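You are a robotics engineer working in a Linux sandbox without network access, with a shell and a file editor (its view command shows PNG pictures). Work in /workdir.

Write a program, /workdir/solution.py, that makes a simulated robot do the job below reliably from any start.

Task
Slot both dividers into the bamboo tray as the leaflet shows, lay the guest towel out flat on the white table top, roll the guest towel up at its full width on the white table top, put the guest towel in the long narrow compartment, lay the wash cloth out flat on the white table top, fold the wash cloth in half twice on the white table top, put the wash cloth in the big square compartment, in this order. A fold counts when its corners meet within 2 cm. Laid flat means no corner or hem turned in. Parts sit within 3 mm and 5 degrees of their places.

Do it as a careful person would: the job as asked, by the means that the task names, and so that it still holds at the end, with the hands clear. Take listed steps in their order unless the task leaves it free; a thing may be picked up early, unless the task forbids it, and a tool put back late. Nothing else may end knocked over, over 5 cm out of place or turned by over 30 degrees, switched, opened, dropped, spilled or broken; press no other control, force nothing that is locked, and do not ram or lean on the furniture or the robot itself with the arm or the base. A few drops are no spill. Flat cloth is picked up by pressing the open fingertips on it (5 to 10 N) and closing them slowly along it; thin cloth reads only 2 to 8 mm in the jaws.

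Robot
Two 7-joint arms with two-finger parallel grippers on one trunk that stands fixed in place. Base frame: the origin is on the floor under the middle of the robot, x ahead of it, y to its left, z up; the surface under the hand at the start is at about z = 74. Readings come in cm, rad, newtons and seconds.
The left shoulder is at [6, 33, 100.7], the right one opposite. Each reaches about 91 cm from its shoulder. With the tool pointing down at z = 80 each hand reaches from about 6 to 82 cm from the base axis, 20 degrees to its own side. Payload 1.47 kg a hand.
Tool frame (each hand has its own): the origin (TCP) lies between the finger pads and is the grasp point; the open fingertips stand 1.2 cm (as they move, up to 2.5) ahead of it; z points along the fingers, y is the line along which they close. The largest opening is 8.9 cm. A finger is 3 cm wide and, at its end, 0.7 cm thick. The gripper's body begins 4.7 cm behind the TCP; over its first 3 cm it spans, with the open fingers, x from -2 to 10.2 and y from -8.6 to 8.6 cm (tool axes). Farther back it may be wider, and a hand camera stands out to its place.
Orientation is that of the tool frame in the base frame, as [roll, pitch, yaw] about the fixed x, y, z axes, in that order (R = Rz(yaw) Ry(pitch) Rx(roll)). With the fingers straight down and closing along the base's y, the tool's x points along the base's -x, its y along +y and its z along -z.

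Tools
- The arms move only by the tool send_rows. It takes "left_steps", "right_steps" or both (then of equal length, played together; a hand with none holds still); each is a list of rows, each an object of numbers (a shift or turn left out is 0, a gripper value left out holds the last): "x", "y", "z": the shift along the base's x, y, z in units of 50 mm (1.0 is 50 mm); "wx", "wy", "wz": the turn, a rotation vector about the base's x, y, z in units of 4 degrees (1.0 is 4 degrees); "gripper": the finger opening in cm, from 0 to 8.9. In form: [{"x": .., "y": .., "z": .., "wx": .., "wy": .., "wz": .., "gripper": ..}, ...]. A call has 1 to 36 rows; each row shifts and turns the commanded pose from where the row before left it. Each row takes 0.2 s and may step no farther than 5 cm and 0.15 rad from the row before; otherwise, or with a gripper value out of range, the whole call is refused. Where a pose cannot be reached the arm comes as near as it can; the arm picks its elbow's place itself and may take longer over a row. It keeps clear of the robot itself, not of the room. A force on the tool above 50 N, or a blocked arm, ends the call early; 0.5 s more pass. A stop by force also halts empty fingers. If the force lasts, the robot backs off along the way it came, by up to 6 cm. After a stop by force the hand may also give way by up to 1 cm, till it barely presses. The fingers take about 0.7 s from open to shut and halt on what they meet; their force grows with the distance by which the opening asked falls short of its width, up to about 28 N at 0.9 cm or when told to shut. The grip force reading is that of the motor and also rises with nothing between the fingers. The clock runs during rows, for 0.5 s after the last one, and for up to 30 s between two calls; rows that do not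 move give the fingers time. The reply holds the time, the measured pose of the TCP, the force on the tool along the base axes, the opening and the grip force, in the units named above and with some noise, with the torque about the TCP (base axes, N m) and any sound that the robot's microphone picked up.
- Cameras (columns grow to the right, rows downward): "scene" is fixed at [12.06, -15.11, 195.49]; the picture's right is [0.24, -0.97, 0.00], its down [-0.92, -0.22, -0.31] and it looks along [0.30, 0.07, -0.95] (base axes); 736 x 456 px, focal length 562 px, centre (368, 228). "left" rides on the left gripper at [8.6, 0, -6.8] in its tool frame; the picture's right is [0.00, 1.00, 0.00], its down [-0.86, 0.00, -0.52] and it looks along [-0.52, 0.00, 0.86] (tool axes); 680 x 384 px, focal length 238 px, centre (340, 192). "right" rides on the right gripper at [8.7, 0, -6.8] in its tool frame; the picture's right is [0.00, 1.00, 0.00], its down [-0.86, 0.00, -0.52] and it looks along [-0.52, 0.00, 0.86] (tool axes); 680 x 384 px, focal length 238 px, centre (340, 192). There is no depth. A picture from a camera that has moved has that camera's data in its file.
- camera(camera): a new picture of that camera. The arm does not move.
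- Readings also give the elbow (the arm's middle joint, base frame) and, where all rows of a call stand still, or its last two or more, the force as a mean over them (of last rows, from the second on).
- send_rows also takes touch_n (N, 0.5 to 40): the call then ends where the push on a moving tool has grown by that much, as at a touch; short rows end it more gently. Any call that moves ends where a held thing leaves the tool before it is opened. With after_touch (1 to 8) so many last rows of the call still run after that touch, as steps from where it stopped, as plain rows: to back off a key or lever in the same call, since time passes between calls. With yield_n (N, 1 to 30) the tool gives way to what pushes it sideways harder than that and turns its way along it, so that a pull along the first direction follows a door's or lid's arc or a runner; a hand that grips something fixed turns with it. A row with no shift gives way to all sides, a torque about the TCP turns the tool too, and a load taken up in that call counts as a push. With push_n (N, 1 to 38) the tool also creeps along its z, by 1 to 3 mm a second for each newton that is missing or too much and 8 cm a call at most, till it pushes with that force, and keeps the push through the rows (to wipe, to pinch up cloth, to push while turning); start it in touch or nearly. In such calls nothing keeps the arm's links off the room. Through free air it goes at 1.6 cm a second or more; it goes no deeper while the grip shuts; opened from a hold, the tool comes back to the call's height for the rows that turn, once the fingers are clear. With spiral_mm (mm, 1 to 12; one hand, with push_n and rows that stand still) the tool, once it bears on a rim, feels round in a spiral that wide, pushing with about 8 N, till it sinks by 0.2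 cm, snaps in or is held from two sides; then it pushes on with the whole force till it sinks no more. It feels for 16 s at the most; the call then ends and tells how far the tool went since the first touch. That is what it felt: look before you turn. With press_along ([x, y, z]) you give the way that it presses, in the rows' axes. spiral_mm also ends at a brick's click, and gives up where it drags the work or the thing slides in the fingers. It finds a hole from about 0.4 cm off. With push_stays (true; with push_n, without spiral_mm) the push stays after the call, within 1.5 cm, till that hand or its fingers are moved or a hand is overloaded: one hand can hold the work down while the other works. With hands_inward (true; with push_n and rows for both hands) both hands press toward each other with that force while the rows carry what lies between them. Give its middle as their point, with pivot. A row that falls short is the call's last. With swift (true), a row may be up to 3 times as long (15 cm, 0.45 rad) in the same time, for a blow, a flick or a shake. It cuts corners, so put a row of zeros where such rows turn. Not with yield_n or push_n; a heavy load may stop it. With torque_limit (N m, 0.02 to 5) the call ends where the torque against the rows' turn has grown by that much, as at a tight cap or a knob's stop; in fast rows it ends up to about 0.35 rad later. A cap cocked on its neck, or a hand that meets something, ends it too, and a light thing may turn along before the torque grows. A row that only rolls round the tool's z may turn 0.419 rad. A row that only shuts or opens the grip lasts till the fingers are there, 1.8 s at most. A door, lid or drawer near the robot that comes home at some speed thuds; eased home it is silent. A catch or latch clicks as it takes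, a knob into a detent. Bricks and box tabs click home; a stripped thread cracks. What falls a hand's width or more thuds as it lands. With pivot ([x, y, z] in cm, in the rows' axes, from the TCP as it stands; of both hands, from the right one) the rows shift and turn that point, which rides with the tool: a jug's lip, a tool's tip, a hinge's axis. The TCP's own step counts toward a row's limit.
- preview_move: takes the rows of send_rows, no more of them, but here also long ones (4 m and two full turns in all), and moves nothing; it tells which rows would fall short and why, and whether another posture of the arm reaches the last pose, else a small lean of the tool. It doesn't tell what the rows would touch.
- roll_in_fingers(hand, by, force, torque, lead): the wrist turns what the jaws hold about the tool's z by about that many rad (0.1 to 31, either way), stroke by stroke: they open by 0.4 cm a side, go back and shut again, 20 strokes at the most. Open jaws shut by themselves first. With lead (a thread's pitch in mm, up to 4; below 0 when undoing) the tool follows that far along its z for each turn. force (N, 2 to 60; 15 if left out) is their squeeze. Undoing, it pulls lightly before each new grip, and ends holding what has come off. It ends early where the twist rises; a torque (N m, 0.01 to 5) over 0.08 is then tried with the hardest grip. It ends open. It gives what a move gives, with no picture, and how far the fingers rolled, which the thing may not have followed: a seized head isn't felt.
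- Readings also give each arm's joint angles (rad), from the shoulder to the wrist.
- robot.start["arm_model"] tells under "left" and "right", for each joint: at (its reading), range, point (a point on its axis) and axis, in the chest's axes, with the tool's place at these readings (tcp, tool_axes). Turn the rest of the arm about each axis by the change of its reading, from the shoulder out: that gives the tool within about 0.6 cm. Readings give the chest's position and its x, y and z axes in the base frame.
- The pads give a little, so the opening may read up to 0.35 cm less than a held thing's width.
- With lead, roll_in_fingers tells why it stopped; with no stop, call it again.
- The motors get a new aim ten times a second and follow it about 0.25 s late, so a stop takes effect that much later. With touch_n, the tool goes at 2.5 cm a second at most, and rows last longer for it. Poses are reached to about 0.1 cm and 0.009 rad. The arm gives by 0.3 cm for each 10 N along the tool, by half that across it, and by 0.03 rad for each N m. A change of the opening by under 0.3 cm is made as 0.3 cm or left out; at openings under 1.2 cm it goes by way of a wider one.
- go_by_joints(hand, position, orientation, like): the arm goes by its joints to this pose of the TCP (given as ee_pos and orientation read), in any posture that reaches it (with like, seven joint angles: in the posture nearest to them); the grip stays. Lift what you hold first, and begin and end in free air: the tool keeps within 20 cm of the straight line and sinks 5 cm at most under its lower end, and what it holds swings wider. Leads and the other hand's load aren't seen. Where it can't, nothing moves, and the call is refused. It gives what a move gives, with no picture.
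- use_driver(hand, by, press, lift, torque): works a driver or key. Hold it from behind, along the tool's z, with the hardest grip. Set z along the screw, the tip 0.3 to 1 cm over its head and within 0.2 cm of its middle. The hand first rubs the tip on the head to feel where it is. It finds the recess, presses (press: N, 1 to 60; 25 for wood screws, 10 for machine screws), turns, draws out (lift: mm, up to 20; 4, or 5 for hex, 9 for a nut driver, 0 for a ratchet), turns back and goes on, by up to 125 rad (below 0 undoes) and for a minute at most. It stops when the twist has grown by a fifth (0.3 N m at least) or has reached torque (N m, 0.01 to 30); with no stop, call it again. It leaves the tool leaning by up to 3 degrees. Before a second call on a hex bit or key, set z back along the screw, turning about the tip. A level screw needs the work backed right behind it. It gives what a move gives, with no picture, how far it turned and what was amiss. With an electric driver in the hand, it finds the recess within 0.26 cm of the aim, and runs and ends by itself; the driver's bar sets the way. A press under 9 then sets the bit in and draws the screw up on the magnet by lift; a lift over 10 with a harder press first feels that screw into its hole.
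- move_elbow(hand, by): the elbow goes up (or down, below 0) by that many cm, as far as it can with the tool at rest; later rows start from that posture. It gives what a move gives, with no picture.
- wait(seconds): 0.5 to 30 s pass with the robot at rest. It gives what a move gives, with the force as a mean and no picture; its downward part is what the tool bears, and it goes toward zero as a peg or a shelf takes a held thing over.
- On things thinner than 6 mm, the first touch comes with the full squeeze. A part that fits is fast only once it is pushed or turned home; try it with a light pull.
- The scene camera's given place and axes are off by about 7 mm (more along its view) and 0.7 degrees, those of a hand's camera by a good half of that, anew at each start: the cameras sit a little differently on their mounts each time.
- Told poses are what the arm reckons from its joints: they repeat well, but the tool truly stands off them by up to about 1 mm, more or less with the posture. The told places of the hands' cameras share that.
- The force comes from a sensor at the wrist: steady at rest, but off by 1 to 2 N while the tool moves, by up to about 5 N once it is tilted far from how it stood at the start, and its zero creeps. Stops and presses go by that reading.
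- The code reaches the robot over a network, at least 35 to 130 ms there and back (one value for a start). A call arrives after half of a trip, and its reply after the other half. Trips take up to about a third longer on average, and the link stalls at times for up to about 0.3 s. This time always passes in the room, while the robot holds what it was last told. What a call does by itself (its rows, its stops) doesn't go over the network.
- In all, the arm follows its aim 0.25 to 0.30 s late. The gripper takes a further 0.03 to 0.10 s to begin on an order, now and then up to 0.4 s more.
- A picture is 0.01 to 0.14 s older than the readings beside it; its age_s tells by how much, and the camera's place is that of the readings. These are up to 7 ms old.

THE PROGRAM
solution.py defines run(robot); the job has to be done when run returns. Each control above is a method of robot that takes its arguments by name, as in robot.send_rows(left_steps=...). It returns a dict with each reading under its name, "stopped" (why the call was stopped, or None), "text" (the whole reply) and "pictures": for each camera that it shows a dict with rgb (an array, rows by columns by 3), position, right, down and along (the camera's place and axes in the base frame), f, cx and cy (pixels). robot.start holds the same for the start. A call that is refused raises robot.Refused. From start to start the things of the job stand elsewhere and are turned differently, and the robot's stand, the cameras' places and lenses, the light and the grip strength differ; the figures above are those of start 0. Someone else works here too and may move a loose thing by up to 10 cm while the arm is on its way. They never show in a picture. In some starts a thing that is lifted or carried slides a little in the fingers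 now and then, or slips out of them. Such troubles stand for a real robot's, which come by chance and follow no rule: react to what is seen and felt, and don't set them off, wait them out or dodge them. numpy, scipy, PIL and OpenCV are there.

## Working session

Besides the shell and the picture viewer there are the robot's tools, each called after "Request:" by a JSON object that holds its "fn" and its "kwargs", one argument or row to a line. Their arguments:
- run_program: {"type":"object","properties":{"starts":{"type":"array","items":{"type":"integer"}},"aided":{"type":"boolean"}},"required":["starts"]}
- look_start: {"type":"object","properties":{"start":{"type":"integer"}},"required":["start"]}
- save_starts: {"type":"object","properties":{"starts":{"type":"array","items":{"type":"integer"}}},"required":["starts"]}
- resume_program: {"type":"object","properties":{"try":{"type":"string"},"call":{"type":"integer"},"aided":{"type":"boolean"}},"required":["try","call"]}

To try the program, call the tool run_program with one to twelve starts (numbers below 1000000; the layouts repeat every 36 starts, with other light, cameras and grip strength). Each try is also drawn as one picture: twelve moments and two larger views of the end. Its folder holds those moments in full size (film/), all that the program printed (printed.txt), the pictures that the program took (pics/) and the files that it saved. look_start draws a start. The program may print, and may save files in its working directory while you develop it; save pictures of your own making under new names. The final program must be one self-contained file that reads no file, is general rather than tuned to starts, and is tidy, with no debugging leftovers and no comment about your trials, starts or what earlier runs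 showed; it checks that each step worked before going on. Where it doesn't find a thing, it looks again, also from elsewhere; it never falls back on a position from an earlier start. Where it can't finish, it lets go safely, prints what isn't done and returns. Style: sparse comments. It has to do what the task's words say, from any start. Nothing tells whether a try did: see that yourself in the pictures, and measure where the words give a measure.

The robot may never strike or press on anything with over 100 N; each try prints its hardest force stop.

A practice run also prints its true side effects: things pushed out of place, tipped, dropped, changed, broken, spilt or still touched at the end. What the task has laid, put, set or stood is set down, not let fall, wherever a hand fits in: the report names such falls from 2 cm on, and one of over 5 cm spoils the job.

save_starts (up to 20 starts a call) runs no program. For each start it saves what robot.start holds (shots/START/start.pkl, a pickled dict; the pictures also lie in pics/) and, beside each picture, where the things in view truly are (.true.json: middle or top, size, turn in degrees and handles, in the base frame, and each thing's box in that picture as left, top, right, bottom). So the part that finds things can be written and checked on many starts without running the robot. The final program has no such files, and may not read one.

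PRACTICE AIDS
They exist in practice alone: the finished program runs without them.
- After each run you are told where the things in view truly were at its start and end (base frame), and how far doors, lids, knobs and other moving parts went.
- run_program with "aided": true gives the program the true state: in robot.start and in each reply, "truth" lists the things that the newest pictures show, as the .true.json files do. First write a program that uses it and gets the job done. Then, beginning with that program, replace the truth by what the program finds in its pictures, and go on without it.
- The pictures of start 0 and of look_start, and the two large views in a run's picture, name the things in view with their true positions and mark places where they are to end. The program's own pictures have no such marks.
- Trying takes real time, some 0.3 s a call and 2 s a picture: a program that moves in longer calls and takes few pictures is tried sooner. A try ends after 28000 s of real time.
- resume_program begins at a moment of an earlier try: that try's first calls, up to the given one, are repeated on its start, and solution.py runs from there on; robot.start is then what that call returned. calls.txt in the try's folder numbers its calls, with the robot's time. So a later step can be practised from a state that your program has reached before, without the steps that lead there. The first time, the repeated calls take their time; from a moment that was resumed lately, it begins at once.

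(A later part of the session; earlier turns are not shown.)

```bash
cd /workdir; ls; wc -l src/*.py dev/*.py solution.py; cat src/core.py
```

```text
dev
pics
runs
shots
solution.py
src
start0
  139 src/bench.py
  219 src/core.py
  326 src/sight.py
  179 src/wood.py
  162 dev/dv.py
   40 dev/hooks.py
   19 dev/mont.py
   16 dev/sheet.py
   20 dev/t_div.py
   32 dev/t_wood.py
   12 dev/tab.py
   23 solution.py
 1187 total
import math

import cv2
import numpy as np
from scipy import ndimage, optimize
from scipy.spatial.transform import Rotation

HANDS = ("left", "right")
UP = np.array([0.0, 0.0, 1.0])
OPEN = 8.9


class Failed(Exception):
    pass


# ---------------------------------------------------------------- geometry

def vec(*v):
    return np.array(v, float)


def unit(v):
    v = np.asarray(v, float)
    return v / max(np.linalg.norm(v), 1e-9)


def norm(v):
    return float(np.linalg.norm(v))


def heading(a):
    return vec(math.cos(a), math.sin(a))


def angle(v):
    return math.atan2(v[1], v[0])


def perp(v):
    return vec(-v[1], v[0])


def wrap(a, period=2 * math.pi):
    return (a + period / 2) % period - period / 2


def at(xy, z):
    return vec(xy[0], xy[1], z)


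def turn(rotvec):
    return Rotation.from_rotvec(rotvec).as_matrix()


def rotvec(R):
    return Rotation.from_matrix(R).as_rotvec()


def down(yaw, lean=None):
    """Fingers down, camera toward `yaw`; `lean` tips the fingers that way by its length in rad."""
    c, s = math.cos(yaw), math.sin(yaw)
    R = np.array([[c, s, 0], [s, -c, 0], [0, 0, -1.0]])
    return R if lean is None else turn(vec(lean[1], -lean[0], 0)) @ R


def split(R):
    """The (yaw, lean) that `down` turns into R."""
    z = R[:, 2]
    lean = unit(z[:2]) * math.acos(np.clip(-z[2], -1, 1))
    return angle((turn(vec(-lean[1], lean[0], 0)) @ R)[:, 0]), lean


def project(pic, pts):
    d = np.asarray(pts, float) - pic["position"]
    depth = np.maximum(d @ pic["along"], 1e-3)
    return np.stack([pic["cx"] + pic["f"] * (d @ pic["right"]) / depth,
                     pic["cy"] + pic["f"] * (d @ pic["down"]) / depth], -1) - 0.5


def rays(pic, px):
    px = np.asarray(px, float) + 0.5
    return (pic["along"] + (px[..., :1] - pic["cx"]) / pic["f"] * pic["right"]
            + (px[..., 1:] - pic["cy"]) / pic["f"] * pic["down"])


def on_plane(pic, px, z):
    d = rays(pic, px)
    return pic["position"] + d * ((z - pic["position"][2]) / np.minimum(d[..., 2:], -1e-3))


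# ---------------------------------------------------------------- arms

def axis_turn(a, q):
    K = np.array([[0, -a[2], a[1]], [a[2], 0, -a[0]], [-a[1], a[0], 0]])
    return np.eye(3) + math.sin(q) * K + (1 - math.cos(q)) * K @ K


class Kinematics:
    def __init__(self, model, chest):
        self.q0 = np.array(model["at"])
        self.low, self.high = np.array(model["range"]).T
        self.points = np.array(model["point"]) + chest
        self.axes = np.array([unit(a) for a in model["axis"]])
        self.tcp = np.array(model["tcp"]) + chest
        self.tool = Rotation.from_matrix(np.array(model["tool_axes"]).T).as_matrix()
        self.shoulder = self.points[0]
        wrist = self.points[5]
        self.arm = norm(self.points[3] - self.shoulder) + norm(wrist - self.points[3])
        offset = self.tcp - wrist
        self.along = float(offset @ self.tool[:, 2])
        self.aside = math.sqrt(max(norm(offset) ** 2 - self.along ** 2, 0))

    def forward(self, q):
        R, t, points, axes = np.eye(3), np.zeros(3), [], []
        for p, a, dq in zip(self.points, self.axes, q - self.q0):
            points.append(R @ p + t)
            axes.append(R @ a)
            step = axis_turn(a, dq)
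            t = t + R @ (p - step @ p)
            R = R @ step
        return R @ self.tcp + t, R @ self.tool, np.array(points), np.array(axes)

    def slack(self, p, R):
        """How much farther the arm could stretch at this pose."""
        v = p - R[:, 2] * self.along - self.shoulder
        axial = float(v @ R[:, 2])
        radial = math.sqrt(max(v @ v - axial ** 2, 0))
        return self.arm - math.hypot(axial, radial - self.aside)


class Rig:
    """Both arms. A pose is [x, y, z, yaw, lean x, lean y, opening]."""

    def __init__(self, robot):
        self.robot = robot
        self.now = robot.start
        chest = np.array(self.now["chest position"])
        self.arms = {h: Kinematics(self.now["arm_model"][h], chest) for h in HANDS}
        self.grip = {h: min(self.now[h + "_grip_width"], OPEN) for h in HANDS}

    def tool(self, hand):
        return (np.array(self.now[hand + "_ee_pos"], float),
                Rotation.from_euler("xyz", self.now[hand + "_orientation"]).as_matrix())

    def bearing(self, hand, p):
        """The yaw at which the last joint stands near its middle."""
        return angle(np.asarray(p)[:2] - self.arms[hand].shoulder[:2]) + (0.2 if hand == "right" else -0.2)

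    def pose(self, hand):
        p, R = self.tool(hand)
        yaw, lean = split(R)
        q7 = self.now[hand + "_joint angles"][6]
        guess = self.bearing(hand, p) + (q7 if hand == "left" else -q7)
        return vec(*p, guess + wrap(yaw - guess), *lean, self.grip[hand])

    def width(self, hand):
        return self.now[hand + "_grip_width"]

    def force(self, hand):
        return np.array(self.now[hand + "_force"], float)

    def take(self, reply):
        self.now = {**self.now, **reply}
        return reply

    def rows(self, paths, speed):
        last = {h: self.pose(h) for h in paths}
        rows = {h: [] for h in paths}
        for k in range(len(next(iter(paths.values())))):
            count = 1
            for h in paths:
                d = paths[h][k] - last[h]
                count = max(count, norm(d[:3]) / min(speed * 0.2, 4.9),
                            (abs(d[3]) + norm(d[4:6])) / min(0.145, 0.03 + speed * 0.012))
            count = math.ceil(count - 1e-6)
            for h in paths:
                a, b = last[h], np.asarray(paths[h][k], float)
                for i in range(count):
                    u, v = a + (b - a) * i / count, a + (b - a) * (i + 1) / count
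                    w = rotvec(down(v[3], v[4:6]) @ down(u[3], u[4:6]).T) / math.radians(4)
                    d = (v - u)[:3] / 5
                    rows[h].append(dict(zip(("x", "y", "z", "wx", "wy", "wz", "gripper"),
                                            map(float, (*d, *w, np.clip(v[6], 0, OPEN))))))
                last[h] = b
        return rows

    def send(self, rows, **options):
        for k in range(0, len(next(iter(rows.values()))), 36):
            reply = self.take(self.robot.send_rows(**{h + "_steps": r[k:k + 36] for h, r in rows.items()}, **options))
            for h, r in rows.items():
                self.grip[h] = r[k:k + 36][-1].get("gripper", self.grip[h])
            short = [key for key in reply if "out of reach" in key]
            if reply["stopped"] or short:
                return reply["stopped"] or short[0]
        return None

    def move(self, paths, speed=22, **options):
        paths = {h: np.atleast_2d(np.asarray(p, float)) for h, p in paths.items()}
        return self.send(self.rows(paths, speed), **options)

    def picture(self, camera):
        return self.take(self.robot.camera(camera=camera))["pictures"][camera]


def tip_reach(opening):
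    """How far the fingertips stand ahead of the TCP."""
    return float(np.interp(opening, [0, 2, 3, 4.5, 6, 7.5, OPEN], [2.5, 2.55, 2.5, 2.36, 2.1, 1.73, 1.23]))


def pose(p, yaw, lean=(0, 0), grip=OPEN):
    return vec(*p, yaw, *lean, grip)


def moved(P, dx=0.0, dy=0.0, dz=0.0, grip=None):
    Q = P + vec(dx, dy, dz, 0, 0, 0, 0)
    if grip is not None:
        Q[6] = grip
    return Q
```

```bash
cd /workdir; cat src/sight.py
```

```text
from core import *

# ---------------------------------------------------------------- seeing

TABLE = 74.0
TRAY = vec(30.8, 34.2, 4.5)
WALL = 0.6
LONG = vec(32.8, 0.6, 5.0)
SHORT = vec(19.3, 0.6, 5.0)
CROSS = vec(-5.0, 3.8)  # where the dividers meet, in the tray's frame
PLAIN, HIDDEN, BAMBOO, WALNUT, GREEN, YELLOW = range(6)


def remount(pic, mount):
    """The picture's camera, shifted by mount[:3] and turned by mount[3:] in its own axes."""
    axes = np.array([pic["right"], pic["down"], pic["along"]], float).T
    new = axes @ turn(mount[3:])
    return {**pic, "position": np.array(pic["position"]) + axes @ mount[:3],
            "right": new[:, 0], "down": new[:, 1], "along": new[:, 2]}


def sample(image, px, border=0, nearest=False):
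    px = np.asarray(px, np.float32)
    flat = px.reshape(-1, 1, 2) if px.ndim != 3 else px
    out = cv2.remap(image, flat[..., 0], flat[..., 1], cv2.INTER_NEAREST if nearest else cv2.INTER_LINEAR,
                    borderMode=cv2.BORDER_CONSTANT, borderValue=border)
    return out.reshape(px.shape[:-1] + image.shape[2:])


def colours(rgb):
    """Per pixel: log red/green, log green/blue and log brightness."""
    f = np.log(cv2.GaussianBlur(rgb.astype(np.float32), (0, 0), 0.8) + 3)
    return np.stack([f[..., 0] - f[..., 1], f[..., 1] - f[..., 2], f[..., 1]], -1)


class Grid:
    """A patch of the table seen from above: rows along x, columns along y."""

    def __init__(self, low, high, step):
        self.low, self.step = np.asarray(low, float), step
        self.xy = np.stack(np.meshgrid(np.arange(low[0], high[0], step), np.arange(low[1], high[1], step),
                                       indexing="ij"), -1)

    def points(self, z):
        return np.dstack([self.xy, np.full(self.xy.shape[:2], z)])

    @classmethod
    def around(cls, xy, radius, step):
        return cls(xy[:2] - radius, xy[:2] + radius, step)

    def cell(self, xy):
        return ((np.asarray(xy) - self.low) / self.step)[..., ::-1]

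    def disc(self, diameter):
        n = int(diameter / self.step) | 1
        return cv2.getStructuringElement(cv2.MORPH_ELLIPSE, (n, n))

    def opened(self, mask, diameter):
        return cv2.morphologyEx(mask.astype(np.uint8), cv2.MORPH_OPEN, self.disc(diameter)) > 0

    def closed(self, mask, diameter):
        return cv2.morphologyEx(mask.astype(np.uint8), cv2.MORPH_CLOSE, self.disc(diameter)) > 0

    def area(self, mask):
        return float(mask.sum()) * self.step ** 2

    def pieces(self, mask, least):
        labels, count = ndimage.label(mask, np.ones((3, 3)))
        sizes = np.bincount(labels.ravel())[1:] * self.step ** 2
        return [labels == k + 1 for k in np.argsort(-sizes) if sizes[k] >= least]

    def rectangle(self, mask):
        """Middle, length, breadth and heading of the smallest rectangle round the mask."""
        c, (a, b), degrees = cv2.minAreaRect(self.xy[mask].astype(np.float32))
        return vec(*c), max(a, b), min(a, b), math.radians(degrees + (0 if a >= b else 90))


WHOLE = Grid((15, -100), (115, 85), 0.3)


def white_of(pic):
    spots = project(pic, Grid((45, -60), (90, 45), 1.5).points(TABLE))
    seen = sample(colours(pic["rgb"]), spots).reshape(-1, 3)
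    return np.median(seen[seen[:, 2] > 4], 0)[:2]


class View:
    """A picture whose pixels are sorted by material."""

    def __init__(self, pic, white, mount):
        self.raw, self.pic = pic, remount(pic, mount)
        c = colours(pic["rgb"])
        a, b, self.light = c[..., 0] - white[0], c[..., 1] - white[1], c[..., 2]
        self.tint = np.hypot(a, b)
        self.level = np.percentile(self.light[self.tint < 0.1], 80)
        rgb = cv2.GaussianBlur(pic["rgb"].astype(np.float32), (0, 0), 0.6)
        self.warmth = rgb[..., 0] - rgb[..., 2] * np.float32(math.exp(white.sum()))
        self.shade = -rgb[..., 1]
        kind = np.full(a.shape, PLAIN, np.uint8)
        kind[self.light < self.level - 1.0] = HIDDEN
        lit = c[..., 2] + np.maximum(a, 0) > self.level - 1.75
        kind[lit & (self.tint > 0.21) & (a > 0) & (b > 0)] = BAMBOO
        kind[lit & (a > 0.14) & (b > 0.04) & (b < np.maximum(2 * a - 0.19, 1.05 * a))] = WALNUT
        kind[lit & (b > 0.22) & (a < 0.39 * b)] = YELLOW
        kind[lit & (a < -0.1) & (b > -0.02) & (b < -1.5 * a)] = GREEN
        self.kind = kind

    def kinds(self, pts):
        return sample(self.kind, project(self.pic, pts), HIDDEN, nearest=True)

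    def upright(self, grid, kinds, heights):
        """Where these materials fill all these heights, as far as this view can tell."""
        return np.all([np.isin(self.kinds(grid.points(z)), kinds) for z in heights], 0)

    def ripple(self, middle, along, half=1.1):
        """How much the brightness changes along a short line; None where it is out of sight."""
        line = middle + np.linspace(-half, half, 23)[:, None] * along
        if (self.kinds(line) == HIDDEN).mean() > 0.5:
            return None
        return float(np.abs(np.diff(sample(self.light, project(self.pic, line)))).sum())


class Box:
    SIGNS = np.array([[x, y, z] for x in (-1, 1) for y in (-1, 1) for z in (-1, 1)], float)

    def __init__(self, size, p, R):
        self.size, self.p, self.R = size, np.asarray(p, float), R

    @classmethod
    def standing(cls, size, xy, yaw, foot=TABLE):
        return cls(size, at(xy, foot + size[2] / 2), turn(UP * yaw))

    @property
    def yaw(self):
        return angle(self.R[:, 0])

    def point(self, local):
        return self.p + np.asarray(local, float) @ self.R.T

    def corners(self):
        return self.point(self.SIGNS * self.size / 2)

    def nudged(self, d):
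        """Shifted by d[:3] and turned by d[3:] in its own axes."""
        return Box(self.size, self.point(d[:3]), self.R @ turn(d[3:]))

    def reversed(self):
        return self.nudged(vec(0, 0, 0, 0, 0, math.pi))


def outline(view, box, span, kinds):
    """Points of the box's outline, where the picture has them, their normals, and how many were in sight."""
    local = Box.SIGNS * box.size / 2
    hull = cv2.convexHull(project(view.pic, box.corners()).astype(np.float32), returnPoints=False)[:, 0]
    inner = project(view.pic, box.p)
    points, normals = [], []
    for i, j in zip(hull, np.roll(hull, -1)):
        u, v = project(view.pic, box.point(local[[i, j]]))
        count = int(np.clip(norm(v - u) / 4, 5, 40))
        n = perp(unit(v - u))
        points += [local[i] + (local[j] - local[i]) * t for t in np.linspace(0, 1, count + 4)[2:-2]]
        normals += [n * np.sign(n @ (u - inner))] * count
    points, normals = np.array(points), np.array(normals)
    px = project(view.pic, box.point(points))
    t = np.arange(-span - 3, span + 3.01, 0.5)
    lines = px[:, None] + t[None, :, None] * normals[:, None]
    kind = sample(view.kind, lines, HIDDEN, nearest=True)
    mine, behind = np.isin(kind, kinds), (kind == PLAIN) | (kind == BAMBOO) & (BAMBOO not in kinds)
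    on_wood = (kind[:, -6:] == BAMBOO).all(1, keepdims=True) & (BAMBOO not in kinds)
    behind &= (kind == BAMBOO) == on_wood
    signal = np.where(on_wood, sample(view.shade, lines), sample(view.warmth, lines))
    fall = np.pad(signal[:, :-2] - signal[:, 2:], ((0, 0), (1, 1))).clip(0)
    edge = np.where(mine[:, 2:-10] & behind[:, 11:-1] & behind[:, 12:], fall[:, 6:-6], 0)
    best = (edge * np.exp(-0.5 * (t[6:-6] / span) ** 2)).argmax(1)
    row = np.arange(len(px))
    near = best[:, None] + 6 + np.arange(-4, 5)
    weight = fall[row[:, None], near] ** 2
    offset = (weight * t[near]).sum(1) / np.maximum(weight.sum(1), 1e-6)
    good = edge[row, best] > 3
    in_sight = (kind[:, len(t) // 2 - 2] != HIDDEN).sum()
    return points[good], (px + offset[:, None] * normals)[good], normals[good], in_sight


def fit(box, views, kinds, freedom, spans=(8, 4, 2), mount=None):
    """Fit a box to its outline. `freedom` is how far it may be off in each of its own six axes.

    With `mount`, the camera's mount is fitted too. Returns the box, the share of the outline that agrees
    and the mount."""
    first, freedom = box, np.asarray(freedom, float)
    spread = np.r_[freedom, np.repeat([0.5, 0.008], 3) * (mount is not None)]
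    free, state = spread > 0, np.zeros(12)

    def misses(x, found):
        state[free] = x * spread[free]
        moved_box, out = first.nudged(state[:6]), []
        for view, (points, px, normals, _) in zip(views, found):
            pic = view.pic if mount is None else remount(view.raw, state[6:])
            out.append(((project(pic, moved_box.point(points)) - px) * normals).sum(1))
        return np.concatenate(out)

    if mount is not None:
        state[6:] = mount
    x = state[free] / spread[free]
    for span in spans:
        found = [outline(view, box, span, kinds) for view in views]
        if sum(len(f[0]) for f in found) < 8:
            return box, 0.0, mount
        for _ in range(4):
            error = misses(x, found)
            J = np.stack([misses(x + 1e-3 * e, found) - error for e in np.eye(len(x))], 1) * 1e3
            weight = 1 / (1 + (error / (0.25 * span)) ** 2)
            x = x - np.linalg.solve(J.T * weight @ J + np.eye(len(x)), J.T * weight @ error + x)
        error = misses(x, found)
        box = first.nudged(state[:6])
        if mount is not None:
            for view in views:
                view.pic = remount(view.raw, state[6:])
    return box, (np.abs(error) < 1).sum() / max(sum(f[3] for f in found), 40), state[6:].copy()


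WOOD = (BAMBOO, WALNUT)
SLIDING = vec(3, 3, 0, 0, 0, 0.2)


def table_edges(view):
    """The x of the table's near edge and the y of its left edge."""
    grid = Grid((15, -10), (85, 90), 0.25)
    light = sample(view.light, project(view.pic, grid.points(TABLE)), float(view.level))
    plain = view.kinds(grid.points(TABLE)) == PLAIN
    bright = np.where(plain, light > view.level - 0.33, np.nan)
    x, y = grid.xy[:, 0, 0], grid.xy[0, :, 1]

    def share(patch, axis):
        return np.nansum(patch, axis) / np.maximum(np.isfinite(patch).sum(axis), 1)

    near = x[(share(bright[:, y < 42], 1) < 0.5) & (x < 50)]
    left = y[(share(bright[x > 50], 0) < 0.5) & (y > 35)]
    return (near.max() if len(near) else None), (left.min() if len(left) else None)


def find_tray(view):
    mask = WHOLE.opened(WHOLE.closed(view.upright(WHOLE, WOOD, (TABLE + 0.5, TABLE + 4.3)), 1.5), 9)
    fits = []
    for piece in WHOLE.pieces(mask, 400):
        middle, _, _, yaw = WHOLE.rectangle(piece)
        for a in (yaw, yaw + math.pi / 2):
            fits.append(fit(Box.standing(TRAY, middle, a), [view], WOOD, vec(3, 3, 0.3, 0.01, 0.01, 0.2), (16, 8, 4))[:2])
    box, share = max(fits, key=lambda f: f[1], default=(None, 0))
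    return Box.standing(TRAY, box.p, box.yaw) if share > 0.45 else None


def right_way_tray(tray, views):
    """The tray or the tray turned end for end, whichever has its three slots where they belong."""
    x, y, _ = TRAY / 2 - WALL - 0.45
    slots = [(vec(CROSS[0], y, 2), 0), (vec(CROSS[0], -y, 2), 0), (vec(x, CROSS[1], 2), 1)]
    options = (tray, tray.reversed())
    seen = [[v.ripple(b.point(place), b.R[:, axis]) for b in options] for v in views for place, axis in slots]
    scores = np.mean([pair for pair in seen if None not in pair] or [[0, 0]], 0)
    return options[scores.argmax()] if scores.max() > 2 * scores.min() else None


def silhouette(pic, box, margin=0):
    mask = np.zeros(pic["rgb"].shape[:2], np.uint8)
    corners = Box(box.size + 2 * margin, box.p, box.R).corners()
    hull = cv2.convexHull(np.clip(project(pic, corners) * 8, -3e4, 3e4).astype(np.int32))
    return cv2.fillConvexPoly(mask, hull, 1, shift=3) > 0


def strips(view, length, grid, allowed):
    """Places and headings of dark wooden strips of about this length, the likeliest first."""
    mask = (view.kinds(grid.points(TABLE + 3)) == WALNUT) & allowed(grid.xy)
    field = cv2.dilate(mask.astype(np.float32), np.ones((2, 2)))
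    field += 0.08 * np.minimum(ndimage.distance_transform_edt(mask) * grid.step, 2.5).astype(np.float32)
    t = np.arange(-0.68 * length, 0.68 * length, grid.step)
    weights = np.clip((length / 2 - np.abs(t)) / (0.08 * length), -1, 1)
    half, angles, scores = len(t) // 2 + 1, np.radians(np.arange(0, 180, 2)), []
    for a in angles:
        kernel = np.zeros((2 * half + 1,) * 2, np.float32)
        np.add.at(kernel, tuple(np.round(half + t * heading(a)[:, None] / grid.step).astype(int)), weights)
        scores.append(cv2.filter2D(field, -1, kernel / weights.clip(0).sum(), borderType=cv2.BORDER_CONSTANT))
    best, which, found = np.max(scores, 0), np.argmax(scores, 0), []
    while best.max() > 0.6 and len(found) < 3:
        cell = np.unravel_index(best.argmax(), best.shape)
        found.append((grid.xy[cell], angles[which[cell]]))
        best[np.linalg.norm(grid.xy - grid.xy[cell], axis=-1) < 8] = 0
    return found


def fit_divider(views, size, middle, yaw):
    """A divider in any attitude, from a strip in the first view and its looks in the others."""
    gains = [np.where(v.kind == WALNUT, 1, np.where(v.kind == HIDDEN, 0, -1)).astype(np.int8) for v in views]
    spot = project(views[0].pic, at(middle, TABLE + 3))
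    guesses = []
    for roll in np.radians(np.arange(-75, 91, 15)):
        for pitch in (-0.24, -0.12, 0, 0.12, 0.24):
            R = turn(UP * yaw) @ turn(vec(0, pitch, 0)) @ turn(vec(roll, 0, 0))
            lowest = TABLE + np.abs(R[2]) @ size / 2
            for z in np.arange(lowest, TABLE + 8.5, 0.7):
                box = Box(size, on_plane(views[0].pic, spot, z), R)
                guesses.append((sum(int(g[silhouette(v.pic, box)].sum()) for v, g in zip(views, gains)), box))
    guesses.sort(key=lambda g: -g[0])
    fits = [fit(box, views, (WALNUT,), vec(2, 1, 1, 0.2, 0.1, 0.1), (8, 5, 3, 2))[:2] for _, box in guesses[:6]]
    box, share = max(fits, key=lambda f: f[1])
    if share < 0.35:
        return None
    if box.R[2, 2] > 0.985 and abs(box.R[2, 0]) < 0.035:
        box = Box(size, box.p, turn(UP * box.yaw))
        box = fit(box, views[:1], (WALNUT,), vec(1, 0.3, 0.05, 0, 0, 0.02), (3, 2))[0]
    return box


def right_way_long(box, views, known=None):
    """The long divider with its ribs on its -y face and toward +x. `known` is where +x pointed last."""
    if known is not None and box.R[:, 0] @ known < 0:
        box = box.reversed()
    standing = abs(box.R[2, 2]) > 0.5
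    if standing and known is not None:
        return box
    others = [box.reversed()] if standing else [box.nudged(vec(0, 0, 0, math.pi, 0, 0))]
    if not standing and known is None:
        others += [box.reversed(), others[0].reversed()]
    options = [box] + others
    facing = [max((b.p - v.pic["position"]) @ b.R[:, 1] for v in views) for b in options]
    scores = [np.mean([v.ripple(b.point(vec(CROSS[1], -0.85, 1.2)), b.R[:, 0]) or 0 for v in views])
              * (standing or f > 0) for b, f in zip(options, facing)]
    return options[np.argmax(scores) if max(scores) > 0.6 else np.argmin(facing)]
```

```bash
cd /workdir; cat src/bench.py; cat src/wood.py; cat solution.py; cat dev/hooks.py; cat dev/lg.sh
```

```text
from sight import *

# ---------------------------------------------------------------- looking and travelling

EYE = vec(8.65, 0, -6.8)
GAZE = 0.54  # the lean at which a hand's camera looks straight down
REST = {"left": vec(28, 60, 106), "right": vec(28, -62, 106)}


def eye_pose(eye, yaw, tilt=0.0, grip=OPEN):
    """The pose that has the camera at `eye`, looking down and `tilt` toward `yaw`."""
    lean = heading(yaw) * (GAZE + tilt)
    return pose(eye - down(yaw, lean) @ EYE, yaw, lean, grip)


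def frame(P):
    return P[:3], down(P[3], P[4:6])


class Bench(Rig):
    """The arms with their cameras, and what is known of the table."""

    def __init__(self, robot):
        super().__init__(robot)
        self.white, self.mount = {}, {h: np.zeros(6) for h in HANDS}
        self.tray = self.near = self.left = None

    def slack(self, hand, P):
        return self.arms[hand].slack(*frame(P))

    def twist(self, hand, P):
        return abs(P[3] - self.bearing(hand, P))

    def yaw(self, hand, p, a, period=2 * math.pi):
        """The heading `a`, give or take whole periods, that turns the wrist least."""
        middle = self.bearing(hand, p)
        return middle + wrap(a - middle, period)

    def within_reach(self, hand, P, margin=1.5):
        P = P.copy()
        while self.slack(hand, P) < margin:
            P[:2] += unit(self.arms[hand].shoulder[:2] - P[:2]) * 0.5
        return P

    def go(self, paths, speed=24):
        """A move through free air."""
        stop = self.move(paths, speed)
        if stop and "out of reach" not in stop:
            raise Failed("a move was stopped: " + stop)

    def settle(self, paths):
        for _ in range(2):
            if any(norm(self.pose(h)[:3] - P[:3]) + 16 * norm(self.pose(h)[3:6] - P[3:6]) > 0.06
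                   for h, P in paths.items()):
                self.go(paths, 8)

    def travel(self, goals, height=90, speed=24):
        """Up to `height` if lower, across, and down to the goals."""
        paths = {}
        for hand, goal in goals.items():
            here = self.pose(hand)
            paths[hand] = [self.within_reach(hand, moved(P, dz=max(height - P[2], 0)), 0.3) for P in (here, goal)] + [goal]
        self.go(paths, speed)

    def rest_pose(self, hand):
        return pose(REST[hand], self.bearing(hand, REST[hand]))

    def rest(self, *hands):
        self.travel({h: self.rest_pose(h) for h in hands}, 96)

    def see(self, hand):
        pic = self.picture(hand)
        if hand not in self.white:
            self.white[hand] = white_of(pic)
        return View(pic, self.white[hand], self.mount[hand])

    def look(self, hand, P, height=92):
        self.travel({hand: self.within_reach(hand, P)}, height)
        self.send({hand: [{}]})
        return self.see(hand)

    def look_down(self, hand, xy, height=34, yaw=None):
        """A view from nearly straight above `xy`, clear of the fingers."""
        yaw = self.bearing(hand, xy) if yaw is None else yaw
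        return self.look(hand, eye_pose(at(xy - heading(yaw) * 0.2 * height, TABLE + height), yaw))

    def overviews(self, hand):
        """Wide views of the table, one after another, for as long as they are wanted."""
        side = 1 if hand == "left" else -1
        for x, y, tilt in ((42, 30, 0.2), (34, 45, 0.2), (55, 10, 0.2), (40, 20, -0.1)):
            yield self.look(hand, eye_pose(vec(x, side * y, 125), 0, tilt), 104)

    def survey(self):
        self.travel({h: eye_pose(vec(42, y, 125), 0, 0.2) for h, y in zip(HANDS, (30, -30))}, 108)
        for view in self.overviews("left"):
            self.near, self.left = table_edges(view)
            if self.near and self.left:
                break
        else:
            raise Failed("the table's edges were not found")
        self.find_tray()
        self.rest("left")
        self.calibrate()

    def find_tray(self):
        for view in self.overviews("right"):
            self.tray = find_tray(view)
            if self.tray:
                return view
        raise Failed("the tray was not found")

    def calibrate(self):
        """Find how each camera sits on its hand, and the tray's exact place, from views all round the tray."""
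        for _ in range(3):
            middle, bearing = self.tray.p[:2], self.bearing("right", self.tray.p)
            views = [self.look("right", pose(at(middle + heading(bearing + a) * 5.5, z), bearing + a))
                     for a, z in ((-2.1, 106), (-0.3, 93), (2.1, 104))]
            views.append(self.look_down("right", middle, 42))
            tray, share, mount = fit(self.tray, views, WOOD, SLIDING, (16, 8, 4, 2, 2), np.zeros(6))
            tray = right_way_tray(tray, views)
            if tray and share > 0.75:
                self.tray, self.mount["right"] = tray, mount
                return
            self.find_tray()
        raise Failed("the tray could not be measured")

    def track_tray(self, view):
        """Bring the tray's place up to date. False if the view does not show it clearly."""
        tray, share, _ = fit(self.tray, [view], WOOD, SLIDING, (10, 5, 2))
        if share > 0.55:
            self.tray = tray
        return share > 0.55

    def refind_tray(self):
        """Look for the tray afresh, wherever it has been moved to."""
        old = self.tray
        view = self.find_tray()
        self.tray = self.tray if abs(wrap(self.tray.yaw - old.yaw)) < math.pi / 2 else self.tray.reversed()
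        self.track_tray(view)
from bench import *

# ---------------------------------------------------------------- dividers

FLOOR = TABLE + WALL
RIM = TABLE + TRAY[2]


def seat(tray, size):
    """Where a divider belongs. The short one's x points at the tray's wall."""
    if size is LONG:
        return Box.standing(size, tray.point(vec(CROSS[0], 0, 0)), tray.yaw + math.pi / 2, FLOOR)
    middle = (CROSS[0] + LONG[1] / 2 + TRAY[0] / 2 - WALL) / 2
    return Box.standing(size, tray.point(vec(middle, CROSS[1], 0)), tray.yaw, FLOOR)


class Slotter:
    """Takes a divider with the right hand and slots it into the tray."""

    def __init__(self, bench, size, name):
        self.b, self.size, self.name = bench, size, name
        self.held = None  # the divider in the tool's frame

    def locate(self):
        b = self.b
        for view in b.overviews("right"):
            spots = walnut_spots(view, b.tray)
            for middle, _, _, yaw in sorted(spots, key=lambda s: abs(s[1] - self.size[0]))[:2]:
                across = b.yaw("right", middle, yaw + math.pi / 2, math.pi)
                close = b.look("right", eye_pose(at(middle - heading(across) * 3, 106), across + 0.15))
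                box = find_divider(close, self.size, b.tray)
                if box:
                    return right_way_long(box, [close]) if self.size is LONG else box
        raise Failed(f"the {self.name} was not found")

    def grasp_pose(self, box):
        """Over the divider's middle, leaning only as far as the reach demands."""
        b = self.b
        goal = seat(b.tray, self.size)
        turns = [wrap(goal.yaw - box.yaw)] + [wrap(goal.yaw - box.yaw + math.pi)] * (self.size is SHORT)
        options = []
        for yaw in (b.yaw("right", box.p, box.yaw), b.yaw("right", box.p, box.yaw + math.pi)):
            for by in turns:
                end = b.yaw("right", goal.p, yaw + by)
                options.append((max(abs(yaw - b.bearing("right", box.p)), abs(end - b.bearing("right", goal.p))), yaw))
        yaw = min(options)[1]
        away = perp(heading(yaw)) * np.sign(perp(heading(yaw)) @ (box.p - b.arms["right"].shoulder)[:2])
        for lean in np.arange(0, 0.85, 0.02):
            bite = at(box.p, box.p[2] + 1.0)
            P = pose(bite - down(yaw, away * lean)[:, 2] * 1.3, yaw, away * lean, 3.2 + 1.5 * lean)
            if b.slack("right", P) > 0.5:
                return P
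        raise Failed(f"the {self.name} is out of reach")

    def pick(self):
        b = self.b
        for _ in range(4):
            box = self.locate()
            P = self.grasp_pose(box)
            back = -frame(P)[1][:, 2]
            view = b.look("right", moved(P, *(back * 10), grip=OPEN))
            seen, share, _ = fit(box, [view], (WALNUT,), vec(0.15, 1, 0.1, 0, 0, 0.03), (8, 4, 2))
            if share < 0.4 or norm(seen.p - box.p) > 0.8:
                continue
            P = self.grasp_pose(seen)
            b.go({"right": moved(P, *(back * 5))})
            b.settle({"right": moved(P, *(back * 5))})
            if b.move({"right": P}, 5, touch_n=5):
                b.go({"right": moved(P, *(back * 10))})
                continue
            b.send({"right": [{"gripper": g} for g in (2.0, 1.2, 0.0, 0.0)]})
            if not 0.2 < b.width("right") < 0.9:
                b.go({"right": [P, moved(P, *(back * 10))]}, 10)
                continue
            self.take_hold(seen)
            P = b.pose("right")
            b.go({"right": moved(P, *(back * 3))}, 5)
            b.go({"right": b.within_reach("right", moved(P, *(back * 12)))}, 15)
            return
        raise Failed(f"the {self.name} could not be picked up")

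    def take_hold(self, box):
        """The jaws turn the divider into their own plane and leave its bottom edge where it stood."""
        p, R = self.b.tool("right")
        foot = (box.point(vec(0, 0, -self.size[2] / 2)) - p) @ R
        level = box.R[:, 0] @ R
        x = unit(level * vec(1, 0, 1))
        z = unit(-UP + x * x[2])
        self.held = Box(self.size, vec(foot[0], 0, foot[2]) + z * self.size[2] / 2, np.array([x, np.cross(z, x), z]).T)

    def in_hand(self):
        p, R = self.b.tool("right")
        return Box(self.size, p + R @ self.held.p, R @ self.held.R)

    def hand_for(self, box):
        R = box.R @ self.held.R.T
        p = box.p - R @ self.held.p
        yaw, lean = split(R)
        return pose(p, self.b.yaw("right", p, yaw), lean, 0)

    def remeasure(self, view):
        """See how the divider sits in the jaws."""
        box, share, _ = fit(self.in_hand(), [view], (WALNUT,), vec(0, 0.2, 0, 0, 0, 0.01), (12, 6, 3, 2))
        p, R = self.b.tool("right")
        self.held = Box(self.size, (box.p - p) @ R, R.T @ box.R)
        return share

    def stages(self):
        """Hand poses: one end over its slot, in it, against the wall, level, and home."""
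        goal = seat(self.b.tray, self.size)
        end = 1 if self.size is SHORT else np.sign(self.held.R[0, 0])
        pitch, dip = (0.16 if self.size is SHORT else 0.075), 1.3
        pivot = vec(end * self.size[0] / 2, 0, dip - self.size[2] / 2)

        def stage(inset, z, tilt):
            R = goal.R @ turn(vec(0, end * tilt, 0))
            spot = at(goal.point(pivot - vec(end * inset, 0, 0)), z)
            return self.hand_for(Box(self.size, spot - R @ pivot, R))

        return (stage(0.2, RIM + dip + 2, pitch), stage(0.2, RIM, pitch), stage(-0.15, RIM, pitch),
                stage(-0.1, RIM - 0.2, 0), stage(0, FLOOR + dip, 0))

    def carry(self):
        b = self.b
        if self.size is SHORT:
            twists = []
            for self.held in (self.held.reversed(), self.held):
                twists.append((b.twist("right", self.stages()[0]), self.held))
            self.held = min(twists, key=lambda t: t[0])[1]
        here, over = b.pose("right"), self.stages()[0]
        clear = pose(vec(min(here[0], b.near + 22), here[1], 92), here[3], grip=0)
        b.go({"right": [clear, moved(over, dz=92 - over[2])]}, 18)

    def holds(self):
        return self.b.width("right") > 0.2

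    def insert(self):
        b = self.b
        for _ in range(4):
            over = self.stages()[0]
            view = b.look("right", moved(over, dz=92 - over[2]))
            if not self.holds():
                return False
            self.remeasure(view)
            if not b.track_tray(view):
                b.refind_tray()
                continue
            over, entered, pushed, level, home = self.stages()
            b.go({"right": over}, 15)
            b.settle({"right": over})
            if not (b.move({"right": entered}, 3, touch_n=5) or b.move({"right": pushed}, 2, touch_n=12)
                    or b.move({"right": level}, 1.5, touch_n=8)):
                b.move({"right": moved(home, dz=-1)}, 3, touch_n=12)
                if b.pose("right")[2] < home[2] + 0.35:
                    P = b.pose("right")
                    b.go({"right": [moved(P, grip=1.5), moved(P, grip=3), moved(P, grip=3), moved(P, dz=6, grip=3)]}, 12)
                    return True
            b.go({"right": moved(b.pose("right"), dz=6)}, 6)
        raise Failed(f"the {self.name} does not go into its slots")

    def seated(self):
        b = self.b
        view = b.look_down("right", b.tray.p[:2], 36)
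        if not b.track_tray(view):
            b.refind_tray()
            view = b.look_down("right", b.tray.p[:2], 36)
            b.track_tray(view)
        goal = seat(b.tray, self.size)
        top = np.linspace(-1, 1, 40)[:, None] * vec(self.size[0] / 2 - 0.5, 0, 0) + UP * (self.size[2] / 2 - 0.2)
        kinds = view.kinds(goal.point(top))
        return (kinds[kinds != HIDDEN] == WALNUT).mean() > 0.8

    def run(self):
        for _ in range(4):
            self.pick()
            self.carry()
            if self.insert() and self.seated():
                return
        raise Failed(f"the {self.name} is not in its slots")
import sys; sys.path[:0]=['/workdir/dev']
from hooks import *
from wood import *
import wood,bench
def tr(n):
    t=truth().get(n); return (t['centre'],t['yaw'],t['tilt']) if t else None
def inhand(s,*a):
    b=s.in_hand(); return f"held {s.held.p} {np.degrees(rotvec(s.held.R@np.diag([np.sign(s.held.R[0,0]),-np.sign(s.held.R[0,0]),-1])))} w {s.b.width('right')} est {fmt(b)} true {tr(s.name)}"
for n in ('locate',): trace(Slotter,n,lambda s:tr(s.name))
trace(Slotter,'grasp_pose'); trace(Slotter,'take_hold',inhand); trace(Slotter,'remeasure',inhand); trace(Slotter,'insert'); trace(Slotter,'seated',lambda s:(tr(s.name),fmt(seat(s.b.tray,s.size))))
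trace(Bench,'calibrate',lambda b:(fmt(b.tray),tr('bamboo tray'),b.mount['right'])); trace(Bench,'track_tray',lambda b,v:(fmt(b.tray),tr('bamboo tray')))
import sight; trace(sight,'rib_scores')
def run(robot):
    b=Bench(robot)
    try:
        b.survey()
        for size,name in ((LONG,'long divider'),(SHORT,'short divider')): Slotter(b,size,name).run()
    except Failed as e: print('FAILED',e); log('FAILED',e)
    if any(k in open('log.txt').read() for k in ('left the tool',)):
        b.go({'right':moved(b.pose('right'),dz=8,grip=OPEN)})
        next(b.overviews('right')); n=min(('long divider','short divider'),key=lambda n:n!=name); t=truth()[n]; log('DROP',t)
        c=vec(*t['centre'][:2]); a=b.yaw('right',c,math.radians(t['yaw']+90),math.pi)
        b.look_down('right',c,32,a+.15); b.look('right',pose(at(c+heading(a+1.57)*3,98),a+1.57)); b.look('right',eye_pose(at(c-heading(a)*16,100),a,.4))
import sys; sys.path[:0]=['/workdir/src','/workdir/dev']
import numpy as np, math, pickle, time, functools, traceback
import core
from core import *
np.set_printoptions(precision=2,suppress=True,linewidth=200)
LOG=open('log.txt','a',buffering=1)
RIG=[None]
def log(*a):
    t=RIG[0].now.get('t',0) if RIG[0] else 0
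    print(f'[{CALLS[0]} {t:.0f}s]',*a,file=LOG)
CALLS=[0]
def truth(rig=None): return {t['name']:t for t in (rig or RIG[0]).now.get('truth',[])}
_take=Rig.take
def take(self,r):
    RIG[0]=self; CALLS[0]+=1
    r=_take(self,r)
    for k in r:
        if 'sound' in k or 'heard' in k: log('SOUND',k,r[k])
    return r
Rig.take=take
_send=Rig.send
def send(self,rows,**o):
    r=_send(self,rows,**o)
    if r: log('STOP',o,r[:110],*[(self.pose(h)[:3],self.force(h)) for h in rows])
    return r
Rig.send=send
def fmt(v):
    if hasattr(v,'yaw') and hasattr(v,'size'): return f'Box({v.p},{math.degrees(v.yaw):.1f})'
    if isinstance(v,(float,np.floating)): return f'{v:.2f}'
    if isinstance(v,(tuple,list)): return '('+', '.join(fmt(x) for x in v[:8])+')'
    s=str(v); return type(v).__name__ if ' object at ' in s or len(s)>150 else s
def trace(owner,name,after=None):
    f=getattr(owner,name)
    @functools.wraps(f)
    def g(*a,**k):
        r=f(*a,**k); log(name,'->',fmt(r),after(*a,**k) if after else ''); return r
    setattr(owner,name,g)
def resume(robot):
    if 'arm_model' not in robot.start or 'left_ee_pos' not in robot.start:
        s=robot.wait(seconds=0.5); s['arm_model']=pickle.load(open('/workdir/shots/0/start.pkl','rb'))['arm_model']; robot.start=s
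#!/bin/bash
# lg.sh RUN pattern starts...
r=$1; p=$2; shift; shift
for s in "$@"; do echo "== $s"; egrep "$p" /workdir/runs/${r}_start$s/log.txt | sed 's/  */ /g; s/stopped in row//; s/the force on the tool changed by as much as was asked; the commanded pose now [a-z]*/TOUCH/; s/the commanded pose is now the measured one//; s/array//g; s/\[ /[/g; s/ \]/]/g; s/ -> None//' | cut -c1-${W:-200}; done
```

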